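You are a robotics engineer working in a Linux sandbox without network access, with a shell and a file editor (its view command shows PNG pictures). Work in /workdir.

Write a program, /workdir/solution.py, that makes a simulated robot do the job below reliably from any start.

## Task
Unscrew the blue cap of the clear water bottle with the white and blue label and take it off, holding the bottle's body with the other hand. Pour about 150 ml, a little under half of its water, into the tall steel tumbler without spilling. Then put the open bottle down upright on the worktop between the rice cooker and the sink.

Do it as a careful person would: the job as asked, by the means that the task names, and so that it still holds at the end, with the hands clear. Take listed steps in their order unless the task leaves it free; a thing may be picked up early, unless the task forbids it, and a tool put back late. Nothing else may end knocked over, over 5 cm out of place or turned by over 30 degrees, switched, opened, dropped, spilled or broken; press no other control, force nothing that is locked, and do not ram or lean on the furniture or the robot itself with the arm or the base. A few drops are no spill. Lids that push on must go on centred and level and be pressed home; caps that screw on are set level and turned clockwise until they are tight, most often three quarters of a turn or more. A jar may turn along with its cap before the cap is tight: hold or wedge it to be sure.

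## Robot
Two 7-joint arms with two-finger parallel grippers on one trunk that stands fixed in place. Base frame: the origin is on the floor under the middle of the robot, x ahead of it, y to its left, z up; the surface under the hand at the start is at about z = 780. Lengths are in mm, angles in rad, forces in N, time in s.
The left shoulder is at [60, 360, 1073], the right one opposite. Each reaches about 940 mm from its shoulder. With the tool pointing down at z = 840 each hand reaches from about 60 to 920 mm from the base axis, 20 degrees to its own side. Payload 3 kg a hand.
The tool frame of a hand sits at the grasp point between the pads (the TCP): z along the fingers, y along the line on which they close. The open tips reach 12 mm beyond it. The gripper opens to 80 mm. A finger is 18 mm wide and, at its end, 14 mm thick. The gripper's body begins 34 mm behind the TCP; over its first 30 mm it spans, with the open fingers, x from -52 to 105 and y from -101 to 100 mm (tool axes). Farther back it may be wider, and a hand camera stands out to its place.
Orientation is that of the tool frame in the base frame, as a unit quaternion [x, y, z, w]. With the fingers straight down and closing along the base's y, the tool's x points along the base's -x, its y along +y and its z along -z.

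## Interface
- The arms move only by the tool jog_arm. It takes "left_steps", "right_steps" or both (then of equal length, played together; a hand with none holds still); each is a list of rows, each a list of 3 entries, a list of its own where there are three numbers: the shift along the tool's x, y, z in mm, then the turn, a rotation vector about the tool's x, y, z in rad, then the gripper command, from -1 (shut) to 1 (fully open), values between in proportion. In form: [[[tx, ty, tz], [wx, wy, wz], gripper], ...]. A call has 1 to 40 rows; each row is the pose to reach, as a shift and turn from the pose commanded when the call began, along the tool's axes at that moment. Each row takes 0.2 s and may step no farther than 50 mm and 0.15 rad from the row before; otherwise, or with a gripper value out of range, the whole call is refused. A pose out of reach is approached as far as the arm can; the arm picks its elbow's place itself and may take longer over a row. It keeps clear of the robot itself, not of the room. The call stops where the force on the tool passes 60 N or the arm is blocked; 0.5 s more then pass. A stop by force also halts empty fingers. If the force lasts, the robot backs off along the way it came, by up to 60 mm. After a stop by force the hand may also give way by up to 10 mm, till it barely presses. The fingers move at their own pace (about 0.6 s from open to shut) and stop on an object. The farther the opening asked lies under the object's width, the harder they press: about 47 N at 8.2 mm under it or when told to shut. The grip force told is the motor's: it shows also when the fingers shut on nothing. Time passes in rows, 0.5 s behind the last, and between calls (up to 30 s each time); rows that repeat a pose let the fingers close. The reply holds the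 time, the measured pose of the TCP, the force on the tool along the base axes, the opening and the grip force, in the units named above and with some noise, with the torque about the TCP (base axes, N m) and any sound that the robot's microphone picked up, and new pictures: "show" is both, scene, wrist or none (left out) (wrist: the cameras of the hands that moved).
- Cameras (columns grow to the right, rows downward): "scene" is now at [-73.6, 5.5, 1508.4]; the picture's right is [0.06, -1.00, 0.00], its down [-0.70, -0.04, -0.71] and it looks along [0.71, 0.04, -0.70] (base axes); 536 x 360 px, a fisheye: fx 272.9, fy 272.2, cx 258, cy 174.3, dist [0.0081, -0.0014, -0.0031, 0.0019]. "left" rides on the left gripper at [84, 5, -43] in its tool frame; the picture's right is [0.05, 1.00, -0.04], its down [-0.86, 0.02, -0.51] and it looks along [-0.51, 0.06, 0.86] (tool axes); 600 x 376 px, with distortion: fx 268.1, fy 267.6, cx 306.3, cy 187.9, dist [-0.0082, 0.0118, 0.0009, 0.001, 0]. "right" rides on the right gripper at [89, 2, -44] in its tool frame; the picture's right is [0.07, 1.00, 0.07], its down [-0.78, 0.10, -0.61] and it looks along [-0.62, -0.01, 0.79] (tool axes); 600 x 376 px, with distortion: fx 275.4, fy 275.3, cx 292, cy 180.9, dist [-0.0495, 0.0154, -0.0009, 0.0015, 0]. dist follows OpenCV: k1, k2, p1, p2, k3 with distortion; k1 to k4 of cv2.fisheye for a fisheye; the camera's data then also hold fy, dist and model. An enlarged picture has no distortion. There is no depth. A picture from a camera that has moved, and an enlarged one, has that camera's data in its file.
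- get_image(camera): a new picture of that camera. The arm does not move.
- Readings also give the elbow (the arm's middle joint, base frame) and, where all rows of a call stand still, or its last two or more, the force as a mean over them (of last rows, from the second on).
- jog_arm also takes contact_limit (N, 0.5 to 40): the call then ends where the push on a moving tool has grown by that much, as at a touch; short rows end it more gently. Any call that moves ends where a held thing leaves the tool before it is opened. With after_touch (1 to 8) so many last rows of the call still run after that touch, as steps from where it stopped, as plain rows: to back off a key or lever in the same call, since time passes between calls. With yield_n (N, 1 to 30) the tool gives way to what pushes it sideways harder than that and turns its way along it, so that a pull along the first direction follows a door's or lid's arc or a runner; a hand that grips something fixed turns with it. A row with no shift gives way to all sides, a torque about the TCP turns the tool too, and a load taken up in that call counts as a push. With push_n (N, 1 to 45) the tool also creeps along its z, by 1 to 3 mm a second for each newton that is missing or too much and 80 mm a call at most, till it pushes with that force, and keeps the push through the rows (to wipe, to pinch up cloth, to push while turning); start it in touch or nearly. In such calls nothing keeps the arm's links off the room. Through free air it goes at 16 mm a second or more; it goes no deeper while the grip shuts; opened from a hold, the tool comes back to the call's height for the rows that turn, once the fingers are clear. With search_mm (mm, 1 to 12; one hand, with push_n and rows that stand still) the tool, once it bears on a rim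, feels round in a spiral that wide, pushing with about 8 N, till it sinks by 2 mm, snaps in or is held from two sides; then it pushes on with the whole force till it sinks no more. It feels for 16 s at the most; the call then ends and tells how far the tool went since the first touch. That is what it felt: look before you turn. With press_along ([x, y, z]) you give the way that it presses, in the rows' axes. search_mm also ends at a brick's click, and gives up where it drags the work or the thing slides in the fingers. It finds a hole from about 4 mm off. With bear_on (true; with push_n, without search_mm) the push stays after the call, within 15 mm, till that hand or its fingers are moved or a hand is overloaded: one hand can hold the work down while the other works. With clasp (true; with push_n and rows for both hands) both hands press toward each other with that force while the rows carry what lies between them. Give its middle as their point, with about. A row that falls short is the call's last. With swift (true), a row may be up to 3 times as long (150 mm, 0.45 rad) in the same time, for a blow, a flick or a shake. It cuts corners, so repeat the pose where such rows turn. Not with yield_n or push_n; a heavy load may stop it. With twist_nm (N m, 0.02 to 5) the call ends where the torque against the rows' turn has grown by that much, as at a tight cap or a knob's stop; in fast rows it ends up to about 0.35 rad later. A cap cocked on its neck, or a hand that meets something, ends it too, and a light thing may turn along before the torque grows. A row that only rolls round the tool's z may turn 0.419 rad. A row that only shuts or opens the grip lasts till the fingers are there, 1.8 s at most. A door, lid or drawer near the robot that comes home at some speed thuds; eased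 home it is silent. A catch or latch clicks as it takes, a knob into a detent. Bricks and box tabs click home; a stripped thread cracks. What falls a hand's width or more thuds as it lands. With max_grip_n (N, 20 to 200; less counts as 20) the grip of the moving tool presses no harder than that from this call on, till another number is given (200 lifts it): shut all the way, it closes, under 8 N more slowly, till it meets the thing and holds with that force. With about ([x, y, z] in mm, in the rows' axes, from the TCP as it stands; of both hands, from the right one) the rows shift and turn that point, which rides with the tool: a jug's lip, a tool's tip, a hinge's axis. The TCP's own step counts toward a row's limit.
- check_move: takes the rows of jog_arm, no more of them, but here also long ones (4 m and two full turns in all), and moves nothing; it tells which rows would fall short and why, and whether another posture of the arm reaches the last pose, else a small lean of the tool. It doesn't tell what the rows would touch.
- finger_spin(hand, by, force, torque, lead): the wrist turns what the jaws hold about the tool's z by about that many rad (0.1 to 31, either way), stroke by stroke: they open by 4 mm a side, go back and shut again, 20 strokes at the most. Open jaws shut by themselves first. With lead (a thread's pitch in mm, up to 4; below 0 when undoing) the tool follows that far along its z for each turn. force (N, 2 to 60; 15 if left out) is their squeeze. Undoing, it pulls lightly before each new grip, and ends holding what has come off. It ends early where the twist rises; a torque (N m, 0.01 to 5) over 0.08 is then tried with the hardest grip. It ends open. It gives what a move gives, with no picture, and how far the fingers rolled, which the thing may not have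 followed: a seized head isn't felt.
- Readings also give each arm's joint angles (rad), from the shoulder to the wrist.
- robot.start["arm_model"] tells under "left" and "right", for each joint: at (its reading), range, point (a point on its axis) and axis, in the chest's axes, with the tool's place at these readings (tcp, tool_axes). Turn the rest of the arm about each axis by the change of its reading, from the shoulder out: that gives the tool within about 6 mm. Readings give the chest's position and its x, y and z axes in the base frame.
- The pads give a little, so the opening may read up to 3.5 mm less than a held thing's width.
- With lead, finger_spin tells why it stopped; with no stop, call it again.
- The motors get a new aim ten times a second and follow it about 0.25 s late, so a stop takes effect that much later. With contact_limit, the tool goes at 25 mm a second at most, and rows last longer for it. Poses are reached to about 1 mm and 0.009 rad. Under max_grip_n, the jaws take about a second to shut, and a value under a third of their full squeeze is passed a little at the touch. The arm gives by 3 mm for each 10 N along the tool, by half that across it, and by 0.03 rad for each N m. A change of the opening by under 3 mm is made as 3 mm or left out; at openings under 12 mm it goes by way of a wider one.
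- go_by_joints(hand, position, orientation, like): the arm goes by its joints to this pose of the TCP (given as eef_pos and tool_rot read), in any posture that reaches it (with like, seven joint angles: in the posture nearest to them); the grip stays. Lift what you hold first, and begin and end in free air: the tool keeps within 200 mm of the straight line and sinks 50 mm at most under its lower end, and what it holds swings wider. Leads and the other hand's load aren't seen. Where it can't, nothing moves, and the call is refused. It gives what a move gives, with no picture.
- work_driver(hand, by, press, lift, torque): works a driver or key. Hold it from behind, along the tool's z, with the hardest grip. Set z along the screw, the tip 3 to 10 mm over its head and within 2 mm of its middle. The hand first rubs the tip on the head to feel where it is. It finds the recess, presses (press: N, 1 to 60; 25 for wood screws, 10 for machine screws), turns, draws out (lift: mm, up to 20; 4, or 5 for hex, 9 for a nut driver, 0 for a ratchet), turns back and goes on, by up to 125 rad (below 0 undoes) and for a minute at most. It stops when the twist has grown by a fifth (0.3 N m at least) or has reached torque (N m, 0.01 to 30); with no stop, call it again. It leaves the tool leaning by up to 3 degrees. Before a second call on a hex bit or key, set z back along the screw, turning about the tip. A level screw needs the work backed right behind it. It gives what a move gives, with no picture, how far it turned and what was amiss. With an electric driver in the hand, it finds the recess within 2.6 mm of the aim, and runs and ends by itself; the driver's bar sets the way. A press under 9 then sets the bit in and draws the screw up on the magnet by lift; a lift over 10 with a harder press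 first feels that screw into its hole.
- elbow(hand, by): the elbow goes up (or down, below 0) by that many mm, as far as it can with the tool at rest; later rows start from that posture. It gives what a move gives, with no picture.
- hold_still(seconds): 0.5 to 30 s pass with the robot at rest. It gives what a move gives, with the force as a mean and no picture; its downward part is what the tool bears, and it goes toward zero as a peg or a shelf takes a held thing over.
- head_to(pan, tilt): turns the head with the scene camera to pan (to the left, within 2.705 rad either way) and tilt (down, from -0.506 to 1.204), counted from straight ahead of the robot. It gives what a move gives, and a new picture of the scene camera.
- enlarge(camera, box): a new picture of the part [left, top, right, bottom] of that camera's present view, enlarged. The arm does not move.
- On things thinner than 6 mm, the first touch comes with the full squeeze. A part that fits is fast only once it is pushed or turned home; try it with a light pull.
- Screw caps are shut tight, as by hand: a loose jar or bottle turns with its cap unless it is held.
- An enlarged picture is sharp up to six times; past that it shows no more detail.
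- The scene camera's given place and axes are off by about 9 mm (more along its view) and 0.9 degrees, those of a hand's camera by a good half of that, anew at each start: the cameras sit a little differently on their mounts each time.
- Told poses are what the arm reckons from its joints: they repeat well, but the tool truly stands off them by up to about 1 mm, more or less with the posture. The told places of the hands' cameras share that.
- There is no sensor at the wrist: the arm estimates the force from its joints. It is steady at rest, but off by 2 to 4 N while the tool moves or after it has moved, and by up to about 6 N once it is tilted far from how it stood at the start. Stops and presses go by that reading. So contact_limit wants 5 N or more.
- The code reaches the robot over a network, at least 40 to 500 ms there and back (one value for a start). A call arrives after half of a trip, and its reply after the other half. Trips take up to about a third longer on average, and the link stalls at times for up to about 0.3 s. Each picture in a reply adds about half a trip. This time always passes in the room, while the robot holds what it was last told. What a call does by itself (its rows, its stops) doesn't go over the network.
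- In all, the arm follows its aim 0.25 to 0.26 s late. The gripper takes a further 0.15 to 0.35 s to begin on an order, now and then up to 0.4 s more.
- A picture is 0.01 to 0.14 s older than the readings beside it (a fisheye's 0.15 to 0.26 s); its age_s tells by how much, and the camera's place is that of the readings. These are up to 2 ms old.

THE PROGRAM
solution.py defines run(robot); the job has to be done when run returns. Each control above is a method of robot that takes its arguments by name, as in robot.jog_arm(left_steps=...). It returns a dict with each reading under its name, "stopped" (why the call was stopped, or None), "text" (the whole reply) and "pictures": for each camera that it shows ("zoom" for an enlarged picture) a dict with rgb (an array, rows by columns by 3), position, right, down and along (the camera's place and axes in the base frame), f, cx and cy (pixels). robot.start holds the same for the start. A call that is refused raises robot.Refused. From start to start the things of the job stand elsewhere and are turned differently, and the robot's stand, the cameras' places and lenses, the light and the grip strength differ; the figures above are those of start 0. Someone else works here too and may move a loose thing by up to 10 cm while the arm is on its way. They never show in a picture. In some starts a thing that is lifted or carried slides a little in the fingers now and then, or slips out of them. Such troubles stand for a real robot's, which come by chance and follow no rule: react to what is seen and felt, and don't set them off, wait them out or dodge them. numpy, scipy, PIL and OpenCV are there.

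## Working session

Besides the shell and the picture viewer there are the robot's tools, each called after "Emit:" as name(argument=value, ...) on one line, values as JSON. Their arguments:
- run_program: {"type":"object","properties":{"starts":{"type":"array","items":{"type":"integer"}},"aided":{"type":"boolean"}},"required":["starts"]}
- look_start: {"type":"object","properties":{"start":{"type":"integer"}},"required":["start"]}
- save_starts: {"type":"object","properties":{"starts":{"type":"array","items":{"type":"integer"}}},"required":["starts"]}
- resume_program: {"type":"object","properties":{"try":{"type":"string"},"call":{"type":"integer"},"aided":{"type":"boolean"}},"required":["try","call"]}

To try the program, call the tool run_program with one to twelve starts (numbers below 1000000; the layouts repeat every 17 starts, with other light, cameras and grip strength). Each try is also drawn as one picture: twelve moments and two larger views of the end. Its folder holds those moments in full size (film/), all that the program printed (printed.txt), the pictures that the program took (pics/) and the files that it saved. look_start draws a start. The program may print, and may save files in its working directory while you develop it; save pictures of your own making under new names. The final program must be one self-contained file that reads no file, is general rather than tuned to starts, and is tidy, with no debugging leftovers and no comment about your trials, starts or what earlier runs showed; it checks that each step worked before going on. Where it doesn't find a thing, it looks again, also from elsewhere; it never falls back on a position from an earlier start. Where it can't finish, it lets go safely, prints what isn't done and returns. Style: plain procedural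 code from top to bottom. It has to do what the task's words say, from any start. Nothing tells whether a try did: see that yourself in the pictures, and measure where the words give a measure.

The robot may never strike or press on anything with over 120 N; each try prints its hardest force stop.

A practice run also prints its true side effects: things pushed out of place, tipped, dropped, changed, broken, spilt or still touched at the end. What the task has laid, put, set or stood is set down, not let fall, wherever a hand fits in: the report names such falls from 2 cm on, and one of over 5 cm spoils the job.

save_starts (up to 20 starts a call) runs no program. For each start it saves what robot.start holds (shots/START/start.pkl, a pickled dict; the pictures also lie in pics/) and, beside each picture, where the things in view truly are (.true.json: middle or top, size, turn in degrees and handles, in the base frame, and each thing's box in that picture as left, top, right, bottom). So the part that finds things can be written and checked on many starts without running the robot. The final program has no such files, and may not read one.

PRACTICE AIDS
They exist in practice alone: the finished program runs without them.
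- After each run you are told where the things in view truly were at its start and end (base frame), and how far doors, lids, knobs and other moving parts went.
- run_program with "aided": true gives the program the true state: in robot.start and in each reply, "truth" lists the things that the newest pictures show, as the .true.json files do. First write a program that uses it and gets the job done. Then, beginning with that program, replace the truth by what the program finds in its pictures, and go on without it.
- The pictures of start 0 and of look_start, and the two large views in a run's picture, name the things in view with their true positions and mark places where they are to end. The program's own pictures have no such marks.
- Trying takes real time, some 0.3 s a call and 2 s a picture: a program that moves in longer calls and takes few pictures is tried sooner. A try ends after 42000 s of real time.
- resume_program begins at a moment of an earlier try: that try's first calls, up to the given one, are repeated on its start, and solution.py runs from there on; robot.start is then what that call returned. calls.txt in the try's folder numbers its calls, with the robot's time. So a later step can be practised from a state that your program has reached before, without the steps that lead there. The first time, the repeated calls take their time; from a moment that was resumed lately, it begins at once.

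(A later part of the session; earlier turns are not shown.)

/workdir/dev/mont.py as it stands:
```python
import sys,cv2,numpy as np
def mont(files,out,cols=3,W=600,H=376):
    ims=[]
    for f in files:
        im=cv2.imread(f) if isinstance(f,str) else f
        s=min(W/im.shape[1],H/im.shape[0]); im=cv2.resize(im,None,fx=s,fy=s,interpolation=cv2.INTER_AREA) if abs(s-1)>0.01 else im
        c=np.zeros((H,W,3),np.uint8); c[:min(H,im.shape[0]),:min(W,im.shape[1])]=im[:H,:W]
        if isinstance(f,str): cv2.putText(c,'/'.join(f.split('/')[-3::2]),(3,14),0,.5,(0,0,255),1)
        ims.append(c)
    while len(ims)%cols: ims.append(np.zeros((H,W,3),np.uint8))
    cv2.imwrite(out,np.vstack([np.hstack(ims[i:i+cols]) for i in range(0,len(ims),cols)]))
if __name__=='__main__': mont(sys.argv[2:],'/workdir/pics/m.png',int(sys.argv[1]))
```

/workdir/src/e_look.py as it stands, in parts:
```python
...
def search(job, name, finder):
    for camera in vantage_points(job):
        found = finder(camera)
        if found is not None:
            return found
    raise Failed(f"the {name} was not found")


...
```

Emit:
run_program(starts=[102,103,104,106,107,108,109,110], aided=true)

```text
start 102: the program ran to its end; ended at 133 s after 92 calls; force stops 0; side effects: none; picture: runs/012_start102/film.png
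truly, at the start (base frame, mm): water bottle middle [740.0, -110.0, 884.0], turned -170.0 degrees; steel tumbler middle [877.0, -27.0, 875.0], turned 21.0 degrees; back worktop top [777.0, 165.0, 780.0], turned -97.0 degrees; water bottle cap middle [740.0, -110.0, 984.0], turned -170.0 degrees
truly, at the end (base frame, mm): water bottle middle [740.0, 196.0, 884.0], turned -142.0 degrees; steel tumbler middle [877.0, -27.0, 875.0], turned 21.0 degrees; back worktop top [777.0, 165.0, 780.0], turned -97.0 degrees; water bottle cap middle [640.0, 122.0, 788.0], turned 90.0 degrees; rice cooker cook lever middle [914.0, 550.0, 879.0], slid to -0.0 (shut 0.0, open 16.0); rice cooker lid middle [863.0, 709.0, 999.0], turned to -0.0 degrees (shut 0.0, open 95.0)
truly, parts that move: corner cupboard door turns from 0 (shut) to 100 (open) degrees: 0 at the start, 0 to 0 on the way, 0 at the end; rice cooker cook lever slides from 0 (shut) to 16 (open) mm: -0 at the start, -0 to -0 on the way, -0 at the end; rice cooker lid turns from 0 (shut) to 95 (open) degrees: -0 at the start, -0 to -0 on the way, -0 at the end
yaw -180.0
#78 jog_arm right rows 12 t=109.6 real 7 [742.6, -184.9, 1074.0] q [ 0.89  0.36 -0.53  2.   -2.12  0.91 -0.55] F [0.1, 1.4, -5.4] w 57.8 27.2 
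      TRUTH water bottle [746.0, -186.0, 1095.0] tilt 1 yaw -168.0
#79 hold_still left rows 0 t=111.3 real 4 [729.4, 329.9, 1185.3] q [-0.2   0.27  0.18  1.49  0.31  1.27 -1.29] F [1.9, 1.0, -0.5] w 79.6 0.0 
   water_line [  6.7  -1.8 113.1] -0.0 [ -1.    0.3 129.5] 0.037
   gauge [-80.2  -0.3   3.2] seat [0.  0.4 0.2] level 129.0 poured 150
   look left tumbler guess [-7.  7.  3.] fit [-6.1  9.2  8. ]
         -> err [-3.  -0.6  3.2] sd [0.9 0.9 1.4]
   choose stand the bottle down [150.    0.5   0.6] ease 0.50 best 0.50
#83 jog_arm right rows 19 t=117.4 real 11 [736.2, 195.9, 909.3] q [ 0.95  1.13 -0.28  1.09 -1.99  0.8  -0.66] F [-2.1, 0.7, -5.7] w 57.8 27.2 
      TRUTH water bottle [740.0, 196.0, 930.0] tilt 0 yaw -142.0
      TRUTH soup pot lid [1089.0, 355.0, 905.0] tilt 0 yaw -72.0
      TRUTH soup pot [1089.0, 355.0, 833.0] tilt 0 yaw -72.0
#84 hold_still left rows 0 t=119.1 real 4 [729.5, 329.9, 1185.3] q [-0.2   0.27  0.18  1.49  0.31  1.27 -1.29] F [2.3, 0.5, -0.6] w 79.6 0.1 
      TRUTH water bottle [741.0, 196.0, 930.0] tilt 1 yaw -142.0
   water_line [ 12.7   2.  113.6] 0.001 [  0.8  -0.2 128.6] 0.038
   gauge [-80.6   0.4   2.4] seat [ 0.  -0.1 -0.3] level 129.0 poured 150
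#86 jog_arm right rows 3 t=121.1 real 3 [735.9, 194.4, 876.6] q [ 0.95  1.2  -0.28  1.04 -2.    0.82 -0.62] F [-0.9, 0.4, -4.7] w 57.8 27.0 
      TRUTH water bottle [740.0, 195.0, 897.0] tilt 0 yaw -142.0
#87 jog_arm right rows 12 t=123.6 real 6 [736.3, 195.5, 863.5] q [ 0.95  1.24 -0.28  1.01 -2.    0.83 -0.62] F [-0.9, 0.3, -5.3] w 57.8 27.3 ["stopped in row 9 (right hand): the force on the tool changed by as much as was asked; the commanded pose now lies on the row's line, as far along as the tool got"]
      TRUTH water bottle [740.0, 196.0, 884.0] tilt 0 yaw -142.0
#88 jog_arm right rows 15 t=128.4 real 7 [735.8, 195.2, 863.2] q [ 0.95  1.24 -0.28  1.01 -2.    0.83 -0.62] F [-1.0, 0.4, -2.0] w 79.8 0.2 
#89 jog_arm right rows 5 t=130.1 real 2 [664.0, 188.1, 863.4] q [ 1.09  1.04 -0.3   1.38 -2.03  0.94 -0.48] F [0.4, 0.7, -1.0] w 79.8 0.1 
#90 jog_arm right rows 6 t=132.0 real 3 [604.0, 183.5, 1043.5] q [ 1.21  0.58 -0.33  1.72 -1.99  0.93 -0.67] F [-1.4, 1.5, -1.4] w 79.8 0.0 
   look right ring guess [ 1. -0.  3.] fit [ 9.4  0.7 -5.8]
         -> err [ 0.5 -0.2  1.8] sd [2.6 1.3 1.7]
standing True poured 150.0

start 103: the program crashed; ended at 96 s after 80 calls; force stops 0; side effects: water is still touched; water/cap is still touched; picture: runs/012_start103/film.png
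truly, at the start (base frame, mm): water bottle middle [530.0, 468.0, 878.0], turned 75.0 degrees; steel tumbler middle [612.0, 816.0, 869.0], turned 159.0 degrees; back worktop top [348.0, 723.0, 774.0], turned -46.0 degrees; water bottle cap middle [530.0, 468.0, 978.0], turned 75.0 degrees
truly, at the end (base frame, mm): water bottle middle [443.0, 694.0, 1080.0], turned 118.0 degrees; steel tumbler middle [612.0, 816.0, 869.0], turned 159.0 degrees; back worktop top [348.0, 723.0, 774.0], turned -46.0 degrees; water bottle cap middle [453.0, 2.0, 1173.0], turned -71.0 degrees
0] tilt 9 yaw 21.0
      TRUTH water bottle cap [453.0, 1.0, 1173.0] tilt 34 yaw -71.0
      TRUTH water bottle cap [453.0, 2.0, 1173.0] tilt 34 yaw -71.0
   look right tumbler guess [ -8. -19.   1.] fit [-2.8 -7.9  0.4]
         -> err [-2.6 -5.5  0.7] sd [2.1 2.4 1.1]
   choose pour [1.2  1.25] ease 0.35 best 0.41
#66 jog_arm left rows 24 t=85.5 real 19 [445.6, 688.0, 1064.3] q [ 0.37  0.11 -0.66  2.38 -1.5   1.53 -0.69] F [-1.3, 1.1, -1.6] w 58.9 40.8 
      TRUTH water bottle [443.0, 694.0, 1081.0] tilt 1 yaw 118.0
#67 hold_still left rows 0 t=87.2 real 5 [445.9, 688.1, 1063.9] q [ 0.37  0.11 -0.66  2.38 -1.5   1.53 -0.68] F [-2.0, 2.1, -1.8] w 58.9 40.7 
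      TRUTH water bottle [443.0, 694.0, 1080.0] tilt 1 yaw 118.0
   water_line [ -2.    7.1 123.9] 0.002 [ -0.9   3.7 123.5] 0.032
   gauge [-87.2   0.9  -4.5] seat [ 0.  -4.4 -0.6] level 130.6 poured 0
   look right tumbler guess [-25. -39.   1.] fit None
   look right tumbler not seen
   look scene tumbler not seen
   look left tumbler not seen
   look right tumbler guess [-25. -39.   1.] fit None
   look right tumbler not seen
#75 head_to left rows 0 t=90.7 real 4 [445.9, 688.1, 1063.9] q [ 0.37  0.11 -0.66  2.38 -1.5   1.53 -0.68] F [-1.9, 2.2, -1.6] w 58.9 41.0 
   look scene tumbler not seen
#77 head_to left rows 0 t=93.1 real 6 [445.9, 688.1, 1063.9] q [ 0.37  0.11 -0.66  2.38 -1.5   1.53 -0.68] F [-1.9, 2.1, -1.8] w 58.9 40.3 
   look scene tumbler not seen
#79 head_to left rows 0 t=95.1 real 5 [445.9, 688.1, 1063.9] q [ 0.37  0.11 -0.66  2.38 -1.5   1.53 -0.68] F [-1.9, 2.1, -1.7] w 58.9 40.3 
   look scene tumbler not seen
Traceback (most recent call last):
  File "solution.py", line 1048, in run
    try: _run(Spy(robot))
         ~~~~^^^^^^^^^^^^
  File "solution.py", line 998, in run
    pour(job)
    ~~~~^^^^^
  File "solution.py", line 941, in pour
    if apart(see_tumbler(job), rim) > 10:
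             ~~~~~~~~~~~^^^^^
  File "solution.py", line 919, in see_tumbler
    return search(job, "tumbler", lambda camera: look(job, camera, "tumbler")) if rim is None else rim
           ~~~~~~^^^^^^^^^^^^^^^^^^^^^^^^^^^^^^^^^^^^^^^^^^^^^^^^^^^^^^^^^^^^^
  File "solution.py", line 639, in search
    raise Failed(f"the {name} was not found")
<run_path>.Failed: the tumbler was not found

start 104: the program crashed; ended at 36 s after 50 calls; force stops 0; side effects: water is still touched; picture: runs/012_start104/film.png
truly, at the start (base frame, mm): water bottle middle [700.0, -249.0, 890.0], turned 65.0 degrees; steel tumbler middle [925.0, -148.0, 881.0], turned -35.0 degrees; back worktop top [893.0, -40.0, 786.0], turned -128.0 degrees; water bottle cap middle [700.0, -249.0, 990.0], turned 65.0 degrees
truly, at the end (base frame, mm): water bottle middle [629.0, -186.0, 891.0], turned 81.0 degrees; steel tumbler middle [925.0, -148.0, 881.0], turned -35.0 degrees; back worktop top [893.0, -40.0, 786.0], turned -128.0 degrees; water bottle cap middle [628.0, -184.0, 990.0], turned 81.0 degrees
 [ 4. -2. -1.] fit [ 3.  -2.6 -3.2]
         -> err [-0.2  0.2 -0.1] sd [0.8 0.6 1.2]
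   look left tumbler guess [-10.   6.   0.] fit [-5.8  6.5  3.9]
         -> err [-3.5  0.6  0.4] sd [1.8 1.4 1.3]
   look right tumbler guess [-8. -5.  0.] fit [-10.1   0.3   5.4]
         -> err [-4.1  0.4  0.8] sd [1.6 1.1 1.1]
   choose grip the bottle [0.] ease 0.50 best 0.50
#40 jog_arm right rows 6 t=25.6 real 2 [628.3, -202.1, 986.1] q [ 0.95  0.33 -0.4   2.29 -1.88  1.25 -0.47] F [-1.4, 1.2, 1.5] w 80.1 0.1 
   look right cap guess [-12.  10.   0.] fit [ 2.4 -1.3 -2.5]
         -> err [-0.2  0.3 -0.2] sd [0.8 0.5 0.8]
#43 jog_arm right rows 4 t=27.8 real 2 [637.3, -208.1, 866.0] q [ 0.9   0.66 -0.35  2.16 -1.87  1.26 -0.26] F [-1.0, 0.0, 3.8] w 80.1 0.0 
   look left cap guess [-6. 14. -0.] fit [-1.2 -6.6 -4.3]
         -> err [-0.2  0.3 -0.3] sd [0.8 0.5 0.8]
#46 jog_arm right rows 5 t=30.1 real 2 [697.3, -246.7, 865.6] q [ 0.8   0.73 -0.39  2.04 -1.95  1.16 -0.27] F [-2.0, 0.4, 1.3] w 80.1 0.0 
   water_line [ 14.3  -7.3 121.3] 0.006 [  1.2  -0.9 131.4] 0.049
#48 jog_arm right rows 2 t=32.8 real 4 [697.1, -247.0, 865.4] q [ 0.8   0.73 -0.39  2.04 -1.95  1.16 -0.27] F [-2.1, -0.9, 1.4] w 57.0 43.8 
   water_line [ 10.5  -6.8 122.8] 0.003 [  2.9  -1.7 130. ] 0.039
   held [-79.6  -0.    3.2] squint [ 0.  -0.2  3.3] level 130.0 ml 361
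   choose bring the bottle nearer [1.  0.  0.6] ease 0.50 best 0.50
#50 jog_arm right rows 8 t=35.7 real 6 [616.1, -182.0, 881.6] q [ 0.95  0.57 -0.37  2.32 -2.17  1.29 -0.13] F [0.2, -5.6, 28.2] w 56.4 44.1 
      TRUTH water bottle [629.0, -186.0, 891.0] tilt 1 yaw 81.0
      TRUTH water bottle cap [627.0, -184.0, 990.0] tilt 1 yaw 81.0
Traceback (most recent call last):
  File "solution.py", line 1048, in run
    try: _run(Spy(robot))
         ~~~~^^^^^^^^^^^^
  File "solution.py", line 995, in run
    unscrew(job, present(job))
                 ~~~~~~~^^^^^
  File "solution.py", line 840, in present
    reach(job, hand, route(*way), step=18, swing=0.06)
    ~~~~~^^^^^^^^^^^^^^^^^^^^^^^^^^^^^^^^^^^^^^^^^^^^^
  File "solution.py", line 519, in reach
    raise Failed(f"the {hand} hand did not get where it should ({stopped or 'out of reach'})")
<run_path>.Failed: the right hand did not get where it should (out of reach)

start 106: the program ran to its end; ended at 124 s after 93 calls; force stops 0; side effects: none; picture: runs/012_start106/film.png
truly, at the start (base frame, mm): water bottle middle [692.0, 18.0, 884.0], turned 65.0 degrees; steel tumbler middle [879.0, 113.0, 875.0], turned 23.0 degrees; back worktop top [733.0, 334.0, 780.0], turned -89.0 degrees; water bottle cap middle [692.0, 18.0, 983.0], turned 65.0 degrees
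truly, at the end (base frame, mm): water bottle middle [692.0, 353.0, 884.0], turned 84.0 degrees; steel tumbler middle [879.0, 113.0, 875.0], turned 23.0 degrees; back worktop top [733.0, 334.0, 780.0], turned -89.0 degrees; water bottle cap middle [605.0, -224.0, 788.0], turned -13.0 degrees
truly, parts that move: sink cupboard right door turns from 0 (shut) to 100 (open) degrees: 0 at the start, 0 to 0 on the way, 0 at the end; rice cooker cook lever slides from 0 (shut) to 16 (open) mm: -0 at the start, -0 to -0 on the way, -0 at the end
] w 58.9 32.5 
      TRUTH water bottle [772.0, 220.0, 1026.0] tilt 50 yaw 65.0
#79 jog_arm left rows 12 t=103.1 real 7 [731.4, 257.2, 1070.6] q [ 0.88  0.3  -0.6   2.09 -2.13  0.92 -0.53] F [-0.7, 4.0, -3.9] w 58.9 31.8 
      TRUTH water bottle [734.0, 258.0, 1094.0] tilt 0 yaw 76.0
#80 hold_still left rows 0 t=104.9 real 4 [731.4, 257.4, 1070.4] q [ 0.88  0.3  -0.6   2.09 -2.13  0.92 -0.53] F [-0.8, 4.0, -3.9] w 58.9 32.3 
   water_line [ 13.1   9.6 118.3] 0.005 [  0.1  -0.3 129.4] 0.04
   gauge [-80.   -0.6   3.3] seat [0.  0.3 0.4] level 129.6 poured 150
   look right tumbler guess [-10.  -2.   1.] fit [-4.5 -8.2  4. ]
         -> err [-2.2 -0.6  0.5] sd [1.3 1.  1.4]
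   choose stand the bottle down [150.    0.5   0.6] ease 0.50 best 0.50
#84 jog_arm left rows 10 t=109.1 real 7 [690.0, 351.2, 905.8] q [ 0.8   0.61 -0.59  2.19 -2.15  1.06 -0.15] F [-0.2, 3.5, -3.4] w 58.9 32.5 
      TRUTH water bottle [692.0, 353.0, 929.0] tilt 1 yaw 83.0
      TRUTH rice cooker cook lever [819.0, 734.0, 879.0] tilt None yaw None
#85 hold_still left rows 0 t=110.8 real 3 [690.1, 351.3, 905.4] q [ 0.8   0.61 -0.59  2.19 -2.15  1.06 -0.15] F [-0.1, 4.0, -3.7] w 58.9 32.2 
   water_line [ 14.3  14.9 116.3] 0.005 [ -0.1   0.8 129.4] 0.045
   gauge [-80.1   0.3   3.2] seat [ 0.   0.3 -0.2] level 129.6 poured 150
#87 jog_arm left rows 3 t=112.8 real 4 [688.8, 352.3, 872.8] q [ 0.78  0.7  -0.56  2.16 -2.13  1.08 -0.11] F [-1.9, 3.1, -1.5] w 58.9 31.5 
      TRUTH water bottle [692.0, 353.0, 896.0] tilt 0 yaw 83.0
#88 jog_arm left rows 11 t=115.0 real 5 [690.4, 352.1, 860.5] q [ 0.77  0.73 -0.54  2.14 -2.11  1.09 -0.1 ] F [-0.1, 2.8, -1.2] w 58.9 32.2 ["stopped in row 7 (left hand): the force on the tool changed by as much as was asked; the commanded pose now lies on the row's line, as far along as the tool got"]
      TRUTH water bottle [693.0, 353.0, 884.0] tilt 0 yaw 84.0
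#89 jog_arm left rows 15 t=119.8 real 6 [690.6, 352.2, 860.8] q [ 0.77  0.73 -0.54  2.14 -2.11  1.09 -0.1 ] F [-0.6, 2.7, 2.4] w 79.7 0.0 
      TRUTH water bottle [692.0, 353.0, 884.0] tilt 0 yaw 84.0
#90 jog_arm left rows 5 t=121.5 real 3 [628.7, 311.2, 860.3] q [ 0.88  0.64 -0.5   2.3  -2.02  1.19 -0.1 ] F [-1.9, 2.2, 0.2] w 79.7 0.0 
#91 jog_arm left rows 6 t=123.4 real 3 [579.8, 279.0, 1040.4] q [ 1.   -0.02 -0.55  2.57 -2.03  1.29 -0.52] F [-1.4, 3.1, 0.1] w 79.7 0.0 
   look left ring guess [1. 1. 1.] fit [ 8.7  7.1 -8.9]
         -> err [ 1.4  1.8 -1.1] sd [2.3 1.9 1.7]
standing True poured 150.0

start 107: the program ran to its end; ended at 107 s after 92 calls; force stops 0; side effects: none; picture: runs/012_start107/film.png
truly, at the start (base frame, mm): water bottle middle [693.0, -13.0, 889.0], turned 149.0 degrees; steel tumbler middle [916.0, 128.0, 880.0], turned -145.0 degrees; back worktop top [741.0, 254.0, 785.0], turned -94.0 degrees; water bottle cap middle [693.0, -13.0, 988.0], turned 149.0 degrees
truly, at the end (base frame, mm): water bottle middle [697.0, 264.0, 889.0], turned 160.0 degrees; steel tumbler middle [916.0, 128.0, 880.0], turned -145.0 degrees; back worktop top [741.0, 254.0, 785.0], turned -94.0 degrees; water bottle cap middle [572.0, -233.0, 793.0], turned 80.0 degrees
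truly, parts that move: sink cupboard left door turns from 0 (shut) to 100 (open) degrees: 0 at the start, 0 to 0 on the way, 0 at the end; rice cooker cook lever slides from 0 (shut) to 16 (open) mm: -0 at the start, -0 to -0 on the way, -0 at the end
] F [-1.1, 2.4, -4.4] w 56.7 33.3 
      TRUTH water bottle [804.0, 232.0, 1031.0] tilt 49 yaw 174.0
#78 jog_arm left rows 12 t=88.0 real 8 [763.2, 267.7, 1082.1] q [ 0.83  0.38 -0.62  1.98 -2.1   0.86 -0.55] F [0.4, 2.3, -5.7] w 56.7 33.1 
      TRUTH water bottle [767.0, 269.0, 1092.0] tilt 1 yaw 163.0
#79 hold_still left rows 0 t=89.5 real 4 [763.4, 267.6, 1082.4] q [ 0.83  0.37 -0.62  1.97 -2.09  0.85 -0.55] F [0.5, 2.2, -5.8] w 56.7 33.1 
   water_line [ -4.8  -0.3 126.2] 0.0 [  1.6   0.1 121.6] 0.04
   gauge [-92.6  -1.3   0.6] seat [ 0.  -1.2  0.8] level 128.7 poured 150
   look right tumbler guess [-9. -3.  2.] fit [-7.  -7.9  5.4]
         -> err [-3.6 -0.9  2.3] sd [1.2 0.9 1.3]
   choose stand the bottle down [150.    0.5   0.6] ease 0.50 best 0.50
#83 jog_arm left rows 9 t=92.8 real 7 [694.9, 262.2, 924.9] q [ 0.9   0.58 -0.55  2.17 -2.15  1.09 -0.18] F [-0.4, 2.9, -5.8] w 56.7 33.2 
      TRUTH water bottle [698.0, 264.0, 935.0] tilt 2 yaw 161.0
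#84 hold_still left rows 0 t=94.3 real 4 [695.0, 262.1, 924.9] q [ 0.9   0.58 -0.55  2.17 -2.15  1.09 -0.18] F [-0.5, 2.7, -6.0] w 56.7 33.5 
      TRUTH water bottle [698.0, 263.0, 935.0] tilt 2 yaw 161.0
   water_line [  9.3   5.1 101.2] 0.0 [ -1.4   0.2 128.7] 0.04
   gauge [-92.6  -1.4   1.7] seat [ 0.  -0.5  0.9] level 128.7 poured 150
#86 jog_arm left rows 3 t=96.0 real 4 [692.7, 262.6, 892.0] q [ 0.87  0.65 -0.52  2.14 -2.14  1.09 -0.15] F [-0.8, 2.4, -4.6] w 56.7 33.3 
      TRUTH water bottle [696.0, 264.0, 902.0] tilt 1 yaw 161.0
#87 jog_arm left rows 11 t=98.2 real 5 [692.8, 263.2, 879.1] q [ 0.87  0.68 -0.51  2.13 -2.15  1.1  -0.12] F [0.4, 3.6, -7.0] w 56.7 33.1 ["stopped in row 8 (left hand): the force on the tool changed by as much as was asked; the commanded pose now lies on the row's line, as far along as the tool got"]
      TRUTH water bottle [696.0, 265.0, 889.0] tilt 1 yaw 160.0
#88 jog_arm left rows 15 t=103.6 real 8 [693.0, 263.1, 879.3] q [ 0.87  0.68 -0.51  2.13 -2.15  1.1  -0.12] F [0.0, 3.7, -2.5] w 79.8 0.1 
      TRUTH water bottle [697.0, 264.0, 889.0] tilt 0 yaw 160.0
#89 jog_arm left rows 5 t=105.1 real 3 [627.2, 231.6, 867.1] q [ 0.96  0.62 -0.46  2.28 -2.05  1.2  -0.13] F [0.3, 3.0, -0.6] w 79.8 0.0 
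#90 jog_arm left rows 6 t=106.9 real 2 [574.6, 205.5, 1046.6] q [ 1.07 -0.01 -0.49  2.53 -2.02  1.27 -0.54] F [-0.3, 2.5, -1.6] w 79.8 0.1 
   look left ring guess [-0.  0.  2.] fit [ 8.4  3.8 -6.2]
         -> err [0.5 0.4 1. ] sd [2.4 1.6 1.7]
standing True poured 150.0

start 108: the program ran to its end; ended at 123 s after 90 calls; force stops 0; side effects: none; picture: runs/012_start108/film.png
truly, at the start (base frame, mm): water bottle middle [699.0, 45.0, 886.0], turned -76.0 degrees; steel tumbler middle [961.0, 225.0, 877.0], turned 34.0 degrees; back worktop top [727.0, 339.0, 782.0], turned -86.0 degrees; water bottle cap middle [699.0, 45.0, 986.0], turned -76.0 degrees
truly, at the end (base frame, mm): water bottle middle [683.0, 346.0, 886.0], turned -60.0 degrees; steel tumbler middle [961.0, 225.0, 877.0], turned 34.0 degrees; back worktop top [727.0, 339.0, 782.0], turned -86.0 degrees; water bottle cap middle [626.0, -195.0, 790.0], turned -151.0 degrees
truly, parts that move: sink cupboard right door turns from 0 (shut) to 100 (open) degrees: 0 at the start, 0 to 0 on the way, 0 at the end; sink cupboard left door turns from 0 (shut) to 100 (open) degrees: 0 at the start, 0 to 0 on the way, 0 at the end; rice cooker cook lever slides from 0 (shut) to 16 (open) mm: -0 at the start, -0 to -0 on the way, -0 at the end
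9.7] q [ 0.65  0.64 -0.58  1.7  -1.63  0.67 -1.66] F [0.1, 1.6, -5.4] w 57.7 39.2 
      TRUTH water bottle [840.0, 311.0, 1027.0] tilt 49 yaw -68.0
#76 jog_arm left rows 12 t=101.9 real 7 [793.4, 342.9, 1068.3] q [ 0.74  0.49 -0.66  1.88 -2.05  0.81 -0.54] F [1.8, 3.3, -7.4] w 57.7 38.9 
      TRUTH water bottle [796.0, 344.0, 1097.0] tilt 0 yaw -58.0
#77 hold_still left rows 0 t=103.6 real 4 [793.3, 343.2, 1068.4] q [ 0.74  0.49 -0.66  1.88 -2.05  0.81 -0.54] F [0.9, 2.5, -6.1] w 57.7 39.3 
      TRUTH water bottle [796.0, 345.0, 1097.0] tilt 0 yaw -58.0
   water_line [ -5.9 -14.8  99.4] 0.003 [  0.7  -0.6 130. ] 0.034
   gauge [-79.7  -0.4   2.1] seat [ 0.  -0.2  0.3] level 129.9 poured 150
   look right tumbler guess [-4. -7. -3.] fit [-6.4 -9.9 -0.3]
         -> err [-4.  -3.7 -3.1] sd [1.5 1.5 2.2]
   choose stand the bottle down [150.    0.5   0.6] ease 0.50 best 0.50
#81 jog_arm left rows 10 t=107.7 real 6 [681.2, 344.5, 903.3] q [ 0.82  0.6  -0.59  2.22 -2.13  1.09 -0.14] F [-0.1, 0.0, -5.0] w 57.7 38.8 
      TRUTH water bottle [684.0, 346.0, 932.0] tilt 0 yaw -59.0
#82 hold_still left rows 0 t=109.4 real 4 [681.1, 344.6, 903.4] q [ 0.82  0.6  -0.59  2.22 -2.13  1.08 -0.14] F [-0.2, 0.3, -4.9] w 57.7 38.9 
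   water_line [ 13.7  11.5 118.6] 0.002 [ -0.2   0.3 129.9] 0.034
   gauge [-79.6  -1.    2.5] seat [0.  0.1 0.7] level 129.9 poured 150
#84 jog_arm left rows 3 t=111.4 real 4 [679.8, 345.7, 870.1] q [ 0.8   0.69 -0.55  2.19 -2.12  1.1  -0.09] F [0.6, 1.7, -3.6] w 57.7 39.7 
      TRUTH water bottle [682.0, 347.0, 898.0] tilt 0 yaw -59.0
#85 jog_arm left rows 11 t=113.5 real 4 [680.6, 344.8, 858.1] q [ 0.79  0.72 -0.54  2.17 -2.11  1.11 -0.07] F [-0.1, 0.7, -4.0] w 57.7 39.1 ["stopped in row 7 (left hand): the force on the tool changed by as much as was asked; the commanded pose now lies on the row's line, as far along as the tool got"]
      TRUTH water bottle [683.0, 346.0, 886.0] tilt 0 yaw -59.0
#86 jog_arm left rows 15 t=118.9 real 8 [679.8, 344.5, 858.4] q [ 0.79  0.72 -0.54  2.17 -2.11  1.11 -0.07] F [1.1, 1.3, -2.0] w 79.8 0.0 
#87 jog_arm left rows 5 t=120.6 real 2 [619.7, 306.7, 858.8] q [ 0.9   0.63 -0.5   2.33 -2.03  1.21 -0.08] F [1.3, 2.0, -1.5] w 79.8 0.0 
#88 jog_arm left rows 6 t=122.6 real 3 [568.5, 272.8, 1039.2] q [ 1.02 -0.04 -0.54  2.6  -2.01  1.31 -0.53] F [1.3, 1.0, -2.7] w 79.8 0.0 
   look left ring guess [-0.  0. -3.] fit [  7.8   5.1 -11.5]
         -> err [ 1.3  0.7 -4.2] sd [2.6 2.  1.7]
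standing True poured 150.0

start 109: the program ran to its end; ended at 118 s after 89 calls; force stops 0; side effects: none; picture: runs/012_start109/film.png
truly, at the start (base frame, mm): water bottle middle [734.0, -53.0, 881.0], turned -71.0 degrees; steel tumbler middle [966.0, 131.0, 873.0], turned -31.0 degrees; back worktop top [764.0, 236.0, 778.0], turned -94.0 degrees; water bottle cap middle [734.0, -53.0, 981.0], turned -71.0 degrees
truly, at the end (base frame, mm): water bottle middle [728.0, 247.0, 882.0], turned -58.0 degrees; steel tumbler middle [966.0, 131.0, 873.0], turned -31.0 degrees; back worktop top [764.0, 236.0, 778.0], turned -94.0 degrees; water bottle cap middle [601.0, -281.0, 785.0], turned -148.0 degrees
truly, parts that move: sink cupboard right door turns from 0 (shut) to 100 (open) degrees: 0 at the start, 0 to 0 on the way, 0 at the end; rice cooker cook lever slides from 0 (shut) to 16 (open) mm: -0 at the start, -0 to -0 on the way, -0 at the end
0.5 21.7 
      TRUTH water bottle [854.0, 231.0, 1023.0] tilt 50 yaw -59.0
#75 jog_arm left rows 12 t=98.1 real 7 [812.2, 266.3, 1065.7] q [ 0.76  0.55 -0.59  1.78 -2.02  0.79 -0.57] F [-2.4, -4.6, -3.5] w 60.5 21.9 
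      TRUTH water bottle [815.0, 267.0, 1092.0] tilt 0 yaw -54.0
#76 hold_still left rows 0 t=99.8 real 4 [812.2, 266.4, 1065.6] q [ 0.76  0.55 -0.59  1.78 -2.02  0.79 -0.58] F [-2.5, -4.5, -3.4] w 60.5 21.8 
      TRUTH water bottle [815.0, 268.0, 1091.0] tilt 0 yaw -54.0
   water_line [ 14.3   7.2 120.1] 0.004 [ -0.1  -0.6 131.2] 0.044
   gauge [-80.8  -0.5   3.5] seat [0.  0.3 0.3] level 131.8 poured 150
   look right tumbler guess [-5. -5. -3.] fit [-5.4 -5.4 -0.7]
         -> err [-2.7 -1.3 -2.5] sd [1.9 1.8 2.2]
   choose stand the bottle down [150.    0.5   0.6] ease 0.50 best 0.50
#80 jog_arm left rows 10 t=103.9 real 6 [724.1, 245.3, 901.6] q [ 0.85  0.68 -0.52  2.04 -2.13  1.02 -0.21] F [-2.7, -4.7, -3.8] w 60.5 21.9 
      TRUTH water bottle [727.0, 246.0, 927.0] tilt 0 yaw -57.0
#81 hold_still left rows 0 t=105.6 real 4 [723.8, 245.2, 901.3] q [ 0.85  0.68 -0.52  2.04 -2.13  1.02 -0.21] F [-2.7, -4.5, -3.9] w 60.5 21.9 
   water_line [ 12.7   6.3 121.5] 0.006 [  0.1  -0.1 131.7] 0.044
   gauge [-80.9  -0.4   3.2] seat [0.  0.2 0.3] level 131.8 poured 150
#83 jog_arm left rows 3 t=107.5 real 3 [724.0, 246.1, 869.4] q [ 0.83  0.76 -0.5   2.   -2.13  1.04 -0.16] F [-2.3, -4.8, -4.1] w 60.5 22.4 
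      TRUTH water bottle [727.0, 247.0, 895.0] tilt 0 yaw -58.0
#84 jog_arm left rows 12 t=109.9 real 5 [724.2, 246.5, 855.9] q [ 0.83  0.8  -0.49  1.99 -2.13  1.06 -0.14] F [-2.2, -4.8, -4.3] w 60.5 21.7 ["stopped in row 8 (left hand): the force on the tool changed by as much as was asked; the commanded pose now lies on the row's line, as far along as the tool got"]
      TRUTH water bottle [727.0, 248.0, 882.0] tilt 1 yaw -58.0
#85 jog_arm left rows 15 t=113.6 real 5 [724.8, 246.5, 855.8] q [ 0.83  0.8  -0.49  1.99 -2.13  1.06 -0.14] F [-2.4, -4.4, -0.4] w 79.6 0.1 
      TRUTH water bottle [728.0, 247.0, 882.0] tilt 0 yaw -58.0
#86 jog_arm left rows 5 t=115.3 real 2 [658.0, 216.0, 856.1] q [ 0.93  0.7  -0.45  2.16 -2.05  1.16 -0.15] F [-2.2, -3.2, -0.5] w 79.6 0.1 
#87 jog_arm left rows 5 t=117.0 real 2 [604.9, 190.7, 1035.3] q [ 1.06  0.11 -0.5   2.43 -2.04  1.21 -0.51] F [-2.4, -5.8, 1.0] w 79.6 0.1 
   look left ring guess [ 1.  1. -3.] fit [  8.5   4.  -10.8]
         -> err [ 1.4  0.8 -3.6] sd [2.7 1.7 1.7]
standing True poured 150.0

start 110: the program ran to its end; ended at 110 s after 90 calls; force stops 0; side effects: none; picture: runs/012_start110/film.png
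truly, at the start (base frame, mm): water bottle middle [715.0, -2.0, 876.0], turned 175.0 degrees; steel tumbler middle [829.0, 181.0, 867.0], turned -39.0 degrees; back worktop top [722.0, 300.0, 772.0], turned -86.0 degrees; water bottle cap middle [715.0, -2.0, 975.0], turned 175.0 degrees
truly, at the end (base frame, mm): water bottle middle [679.0, 321.0, 876.0], turned -168.0 degrees; steel tumbler middle [829.0, 181.0, 867.0], turned -39.0 degrees; back worktop top [722.0, 300.0, 772.0], turned -86.0 degrees; water bottle cap middle [626.0, -230.0, 780.0], turned 100.0 degrees
truly, parts that move: rice cooker cook lever slides from 0 (shut) to 16 (open) mm: -0 at the start, -0 to -0 on the way, -0 at the end
58.5 35.4 
      TRUTH water bottle [717.0, 280.0, 1018.0] tilt 49 yaw -157.0
#76 jog_arm left rows 12 t=91.0 real 7 [672.5, 314.5, 1061.9] q [ 0.9   0.13 -0.65  2.33 -2.2   1.03 -0.49] F [-3.0, -1.8, -7.8] w 58.2 34.9 
      TRUTH water bottle [675.0, 316.0, 1087.0] tilt 0 yaw -169.0
#77 hold_still left rows 0 t=92.6 real 4 [672.5, 314.4, 1061.7] q [ 0.9   0.13 -0.65  2.33 -2.2   1.03 -0.49] F [-3.0, -1.8, -7.7] w 58.2 34.6 
   water_line [  8.9   5.4 105.7] 0.0 [  0.2  -0.5 130.4] 0.039
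   gauge [-80.   -0.7   3. ] seat [0.  0.4 0.5] level 130.1 poured 150
   look right tumbler guess [-0. -1. -0.] fit [ -7.5 -10.7   3.9]
         -> err [-2.7 -1.6 -0.3] sd [1.5 1.1 1.4]
   choose stand the bottle down [150.    0.5   0.6] ease 0.50 best 0.50
#81 jog_arm left rows 7 t=95.6 real 5 [676.5, 319.6, 896.4] q [ 0.84  0.6  -0.56  2.22 -2.14  1.1  -0.13] F [-2.8, -2.5, -5.5] w 58.2 35.1 
      TRUTH water bottle [678.0, 321.0, 922.0] tilt 1 yaw -167.0
#82 hold_still left rows 0 t=97.3 real 3 [676.5, 319.5, 896.6] q [ 0.84  0.6  -0.56  2.22 -2.14  1.1  -0.13] F [-3.0, -2.2, -5.8] w 58.2 34.6 
      TRUTH water bottle [679.0, 321.0, 922.0] tilt 1 yaw -167.0
   water_line [ 11.5   9.1 107.5] 0.0 [ -0.8   0.6 130.2] 0.041
   gauge [-79.8  -0.5   3.3] seat [0.  0.6 0.3] level 130.1 poured 150
#84 jog_arm left rows 3 t=99.0 real 3 [675.1, 320.4, 863.6] q [ 0.82  0.69 -0.53  2.19 -2.12  1.11 -0.09] F [-4.8, -1.8, -4.5] w 58.2 34.7 
      TRUTH water bottle [677.0, 322.0, 889.0] tilt 1 yaw -167.0
#85 jog_arm left rows 11 t=101.2 real 5 [676.4, 321.0, 850.8] q [ 0.81  0.73 -0.51  2.17 -2.12  1.12 -0.08] F [-2.9, -2.2, -3.2] w 58.2 34.7 ["stopped in row 8 (left hand): the force on the tool changed by as much as was asked; the commanded pose now lies on the row's line, as far along as the tool got"]
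      TRUTH water bottle [679.0, 322.0, 876.0] tilt 0 yaw -167.0
#86 jog_arm left rows 15 t=106.0 real 7 [676.4, 321.1, 850.9] q [ 0.81  0.73 -0.52  2.17 -2.13  1.11 -0.07] F [-2.5, -1.9, -0.3] w 80.1 0.0 
      TRUTH water bottle [679.0, 321.0, 876.0] tilt 0 yaw -168.0
#87 jog_arm left rows 5 t=107.7 real 3 [613.6, 283.2, 851.8] q [ 0.92  0.64 -0.47  2.33 -2.03  1.22 -0.08] F [-2.7, -1.2, -2.6] w 80.1 0.1 
#88 jog_arm left rows 6 t=109.5 real 2 [561.4, 252.3, 1031.3] q [ 1.03 -0.02 -0.5   2.6  -2.01  1.32 -0.51] F [-3.2, -1.9, -1.7] w 80.1 0.0 
   look left ring guess [-0.  2. -0.] fit [ 6.2  5.5 -8.8]
         -> err [-0.2  1.5 -1.9] sd [2.3 1.8 1.7]
standing True poured 150.0
```

```bash
cd /workdir; cat > dev/lg.py <<'E'
import sys,re,os
d=sys.argv[1]; a=int(sys.argv[2]) if len(sys.argv)>2 else 0; b=int(sys.argv[3]) if len(sys.argv)>3 else 999
f=f'/workdir/runs/{d}/log.txt'
if not os.path.exists(f): f=f'/workdir/runs/{d}/printed.txt'
n=0
for l in open(f):
    m=re.match(r'#(\d+)',l)
    if m: n=int(m.group(1))
    if a<=n<=b and not re.search('soup pot|cupboard|cook lever|dish cloth|cooker lid',l):
        l=re.sub(r' q \[[^\]]*\]','',l) if '-q' not in sys.argv else l
        l=re.sub(r'real \d+ ','',l); l=re.sub(r'the force on the tool changed.*','touch',l); l=l.replace('TRUTH water ','T ').replace('.0,',',').replace('.0]',']')
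        print(' '.join(l.split())[:230])
E
python3 dev/lg.py 012_start103 50 66; echo; python3 dev/lg.py 012_start107 46 76
```

```text
#50 jog_arm left rows 2 t=33.5 [528.1, 464.8, 854.5] F [-3.6, 2.5, 2.4] w 59.6 43.8
T bottle [529, 468, 878] tilt 0 yaw 75.0
T bottle cap [529, 468, 978] tilt 0 yaw 75.0
water_line [ -6.9 -14. 94.9] 0.0 [ 0.6 2.3 130.6] 0.033
held [-80.6 0. 2.3] squint [0. 0.4 2.4] level 130.6 ml 362
choose bring the bottle nearer [ 1. 200. 0.45] ease 0.47 best 0.50
#52 jog_arm left rows 21 t=38.9 [592.7, 252.1, 862.9] F [-1.9, 0.3, -3.9] w 59.6 43.5
T bottle [594, 252, 880] tilt 9 yaw 21.0
T bottle cap [584, 241, 979] tilt 9 yaw 21.0
#53 jog_arm right rows 6 t=41.9 [573.2, 228.9, 1066.1] F [0.1, -1.9, 0.2] w 79.9 0.0
T bottle [594, 253, 880] tilt 9 yaw 21.0
T bottle [594, 252, 880] tilt 9 yaw 21.0
look right cap guess [-1. 3. 6.] fit [-4.6 6.8 -7.1]
-> err [-3.4 -2.4 4.7] sd [2.2 2.4 1.8]
#56 jog_arm right rows 6 t=44.3 [573.2, 228.8, 1066.7] F [1.7, -0.4, -0.9] w 79.9 0.0
T bottle [594, 253, 880] tilt 9 yaw 21.0
T bottle [594, 252, 880] tilt 9 yaw 21.0
look right cap guess [ 3. -2. 5.] fit [0.9 1.3 2. ]
-> err [-1.6 -1.4 4.6] sd [1. 0.9 1.8]
#59 jog_arm right rows 5 t=46.5 [582.3, 240.4, 989.9] F [1.1, -1.7, 1.4] w 51.9 0.0
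T bottle [594, 253, 880] tilt 9 yaw 21.0
#60 finger_spin right rows 0 t=71.7 [582.1, 238.4, 999.6] F [0.2, -1.3, 0.7] w 31.5 21.4 ['fingers rolled: -7.679', 'strokes: 3', 'stopped: it has come off its thread and is still held']
T bottle [594, 253, 881] tilt 9 yaw 21.0
T bottle cap [583, 239, 988] tilt 10 yaw 105.0
#61 jog_arm right rows 6 t=74.1 [574.1, 229.9, 1074] F [0.1, -0.5, -0.9] w 31.5 24.3
T bottle cap [575, 231, 1063] tilt 10 yaw 105.0
#62 jog_arm right rows 10 t=76.9 [574.5, 229.4, 1073.7] F [-0.4, -1.5, -0.5] w 31.5 23.7
T bottle cap [575, 231, 1063] tilt 9 yaw -88.0
choose set the cap down [0.71 0. 0. ] ease -1.00 best -1.00
choose watch [ 0.4 250. ] ease 0.50 best 0.50
#63 jog_arm right rows 8 t=79.4 [452.2, -5, 1182.4] F [2, -0.8, 1.4] w 31.4 23.1
T bottle [594, 252, 881] tilt 9 yaw 21.0
T bottle cap [453, 1, 1173] tilt 34 yaw -71.0
T bottle cap [453, 2, 1173] tilt 34 yaw -71.0
look right tumbler guess [ -8. -19. 1.] fit [-2.8 -7.9 0.4]
-> err [-2.6 -5.5 0.7] sd [2.1 2.4 1.1]
choose pour [1.2 1.25] ease 0.35 best 0.41
#66 jog_arm left rows 24 t=85.5 [445.6, 688, 1064.3] F [-1.3, 1.1, -1.6] w 58.9 40.8
T bottle [443, 694, 1081] tilt 1 yaw 118.0

#47 jog_arm left rows 5 t=22.1 [689.9, -13.1, 866.2] F [0, 4.1, -1.6] w 80.0 0.1
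water_line [ 14.3 0.5 121.3] 0.002 [ 3.1 0.2 130.2] 0.046
#49 jog_arm left rows 2 t=24.6 [690.1, -13.2, 866.7] F [0.6, 4.3, -0.7] w 56.7 34.0
water_line [-14.1 -10.5 94.1] 0.001 [ 4.5 0.6 128.7] 0.039
held [-80. -0. 2.6] squint [0. 0.1 4.5] level 128.7 ml 357
#51 jog_arm right rows 8 t=27.9 [694.2, -14.6, 1073.8] F [1.2, 1.6, 0.2] w 80.0 0.1
look right cap guess [4. 4. 3.] fit [-0.4 4. -1.7]
-> err [-0.6 1.6 1.9] sd [1.1 1.6 1.7]
#54 jog_arm right rows 6 t=30.8 [693.6, -13.1, 1073.7] F [0.9, 0.1, -0.4] w 80.0 0.0
look right cap guess [ 3. -0. 2.] fit [ 2.1 -0.1 -0.3]
-> err [-0.3 0.7 2.3] sd [0.8 0.8 1.4]
#57 jog_arm right rows 5 t=32.7 [692.3, -11.8, 997] F [0.7, 0.6, 0.9] w 52.1 0.1
#58 finger_spin right rows 0 t=58.0 [692.4, -12.6, 1006.1] F [0.7, 0.5, -2.4] w 31.7 23.0 ['fingers rolled: -7.679', 'strokes: 3', 'stopped: it has come off its thread and is still held']
T bottle [693, -12, 889] tilt 0 yaw 149.0
T bottle cap [693, -12, 997] tilt 1 yaw -131.0
#59 jog_arm right rows 6 t=59.8 [692.4, -12, 1081.2] F [0.8, 0.4, -1] w 31.7 24.7
T bottle cap [693, -12, 1072] tilt 1 yaw -131.0
#60 jog_arm right rows 10 t=62.4 [692.2, -12.5, 1081.4] F [1, 0.8, -0.8] w 31.7 23.5
T bottle cap [692, -13, 1071] tilt 2 yaw 36.0
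choose set the cap down [-0.13 0. -1.2 ] ease 0.50 best 0.50
#61 jog_arm right rows 12 t=65.5 [571.8, -232.7, 816.4] F [0.9, 1.3, 0.2] w 31.5 22.3
T bottle cap [572, -233, 805] tilt 1 yaw 80.0
#62 jog_arm right rows 12 t=67.4 [571.5, -232.7, 804.3] F [2, 1, 1] w 31.5 21.8 ["stopped in row 7 (right hand): touch
T bottle cap [572, -233, 793] tilt 1 yaw 80.0
#63 jog_arm right rows 2 t=68.8 [571.6, -232.7, 804.3] F [1.8, 0.6, 1] w 52.5 0.1
T bottle cap [572, -233, 793] tilt 0 yaw 80.0
#64 jog_arm right rows 6 t=70.5 [573.4, -233.6, 982.8] F [1.7, 0.4, 0.1] w 52.5 0.1
choose watch [ 0.4 180. ] ease 0.50 best 0.50
#65 jog_arm right rows 6 t=72.3 [654.9, -288.1, 1192.6] F [2.8, 0, -0.7] w 80.0 0.0
look right tumbler guess [ 1. -8. 2.] fit [-6.8 -8. 5.7]
-> err [-3.4 -0.5 2.3] sd [1.3 1. 1.3]
choose pour [0.75 1.25] ease 0.42 best 0.50
#68 jog_arm left rows 18 t=76.9 [763.2, 267.5, 1077.3] F [0.1, 2.5, -5.3] w 56.7 32.9
T bottle [766, 269, 1094] tilt 0 yaw 163.0
#69 hold_still left rows 0 t=78.5 [763.2, 268.1, 1077.2] F [-0.1, 3, -5.3] w 56.7 33.2
water_line [ -5.7 -4. 128. ] 0.001 [ 0.5 -0.3 123.2] 0.039
gauge [-85.5 -1.3 2.3] seat [ 0. -0.2 0.8] level 128.7 poured 0
look right tumbler guess [-1. -7. 2.] fit [-7. -8.3 5.8]
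-> err [-3.5 -0.6 2.3] sd [1.3 1. 1.3]
#73 jog_arm left rows 10 t=82.0 [792.3, 239.3, 1021.4] F [0.6, 2.9, -3.9] w 56.7 33.8
T bottle [804, 232, 1032] tilt 49 yaw 174.0
T bottle [804, 232, 1031] tilt 49 yaw 174.0
look right tumbler guess [-11. -1. 2.] fit [-6.4 -7.2 5.2]
-> err [-3.5 -0.8 2.3] sd [1.3 0.9 1.3]
tilts [71.5 73.5 75.5 77. 78.4 78.9 79.4 79.9 80.4 80.9 81.4 81.9 82.4 82.9 83.4 83.9 84.4 84.9 85.4 85.9 86.4 86.9 87.4 87.9 88.4 88.9 89.4 89.9 89.9 89.9 89.9 89.9 86.7 83.5 80.3 77.1 73.9 70.7 67.5]
#76 jog_arm left rows 5 t=83.9 [789.4, 243, 1024.6] F [-0.1, 1.9, -5.2] w 56.7 33.1
T bottle [801, 236, 1035] tilt 47 yaw 172.0
```

```bash
cd /workdir; ls runs/012_start103/pics | grep png | tail -22 | tr '\n' ' '; ls runs/012_start103; cd runs/012_start103/pics; python3 /workdir/dev/mont.py 3 $(ls $PWD/*.png | tail -16 | head -9)
```

```text
051_zoom.png 053_left.png 055_left.png 059_right.png 060_zoom.png 063_right.png 064_zoom.png 072_right.png 073_zoom.png 077_left.png 078_right.png 079_zoom.png 080_scene.png 081_left.png 082_right.png 083_zoom.png 084_scene.png 085_scene.png 086_scene.png 087_scene.png 088_scene.png 089_scene.png calls.txt
film
film.png
meas.pkl
pics
printed.txt
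solution.py
```

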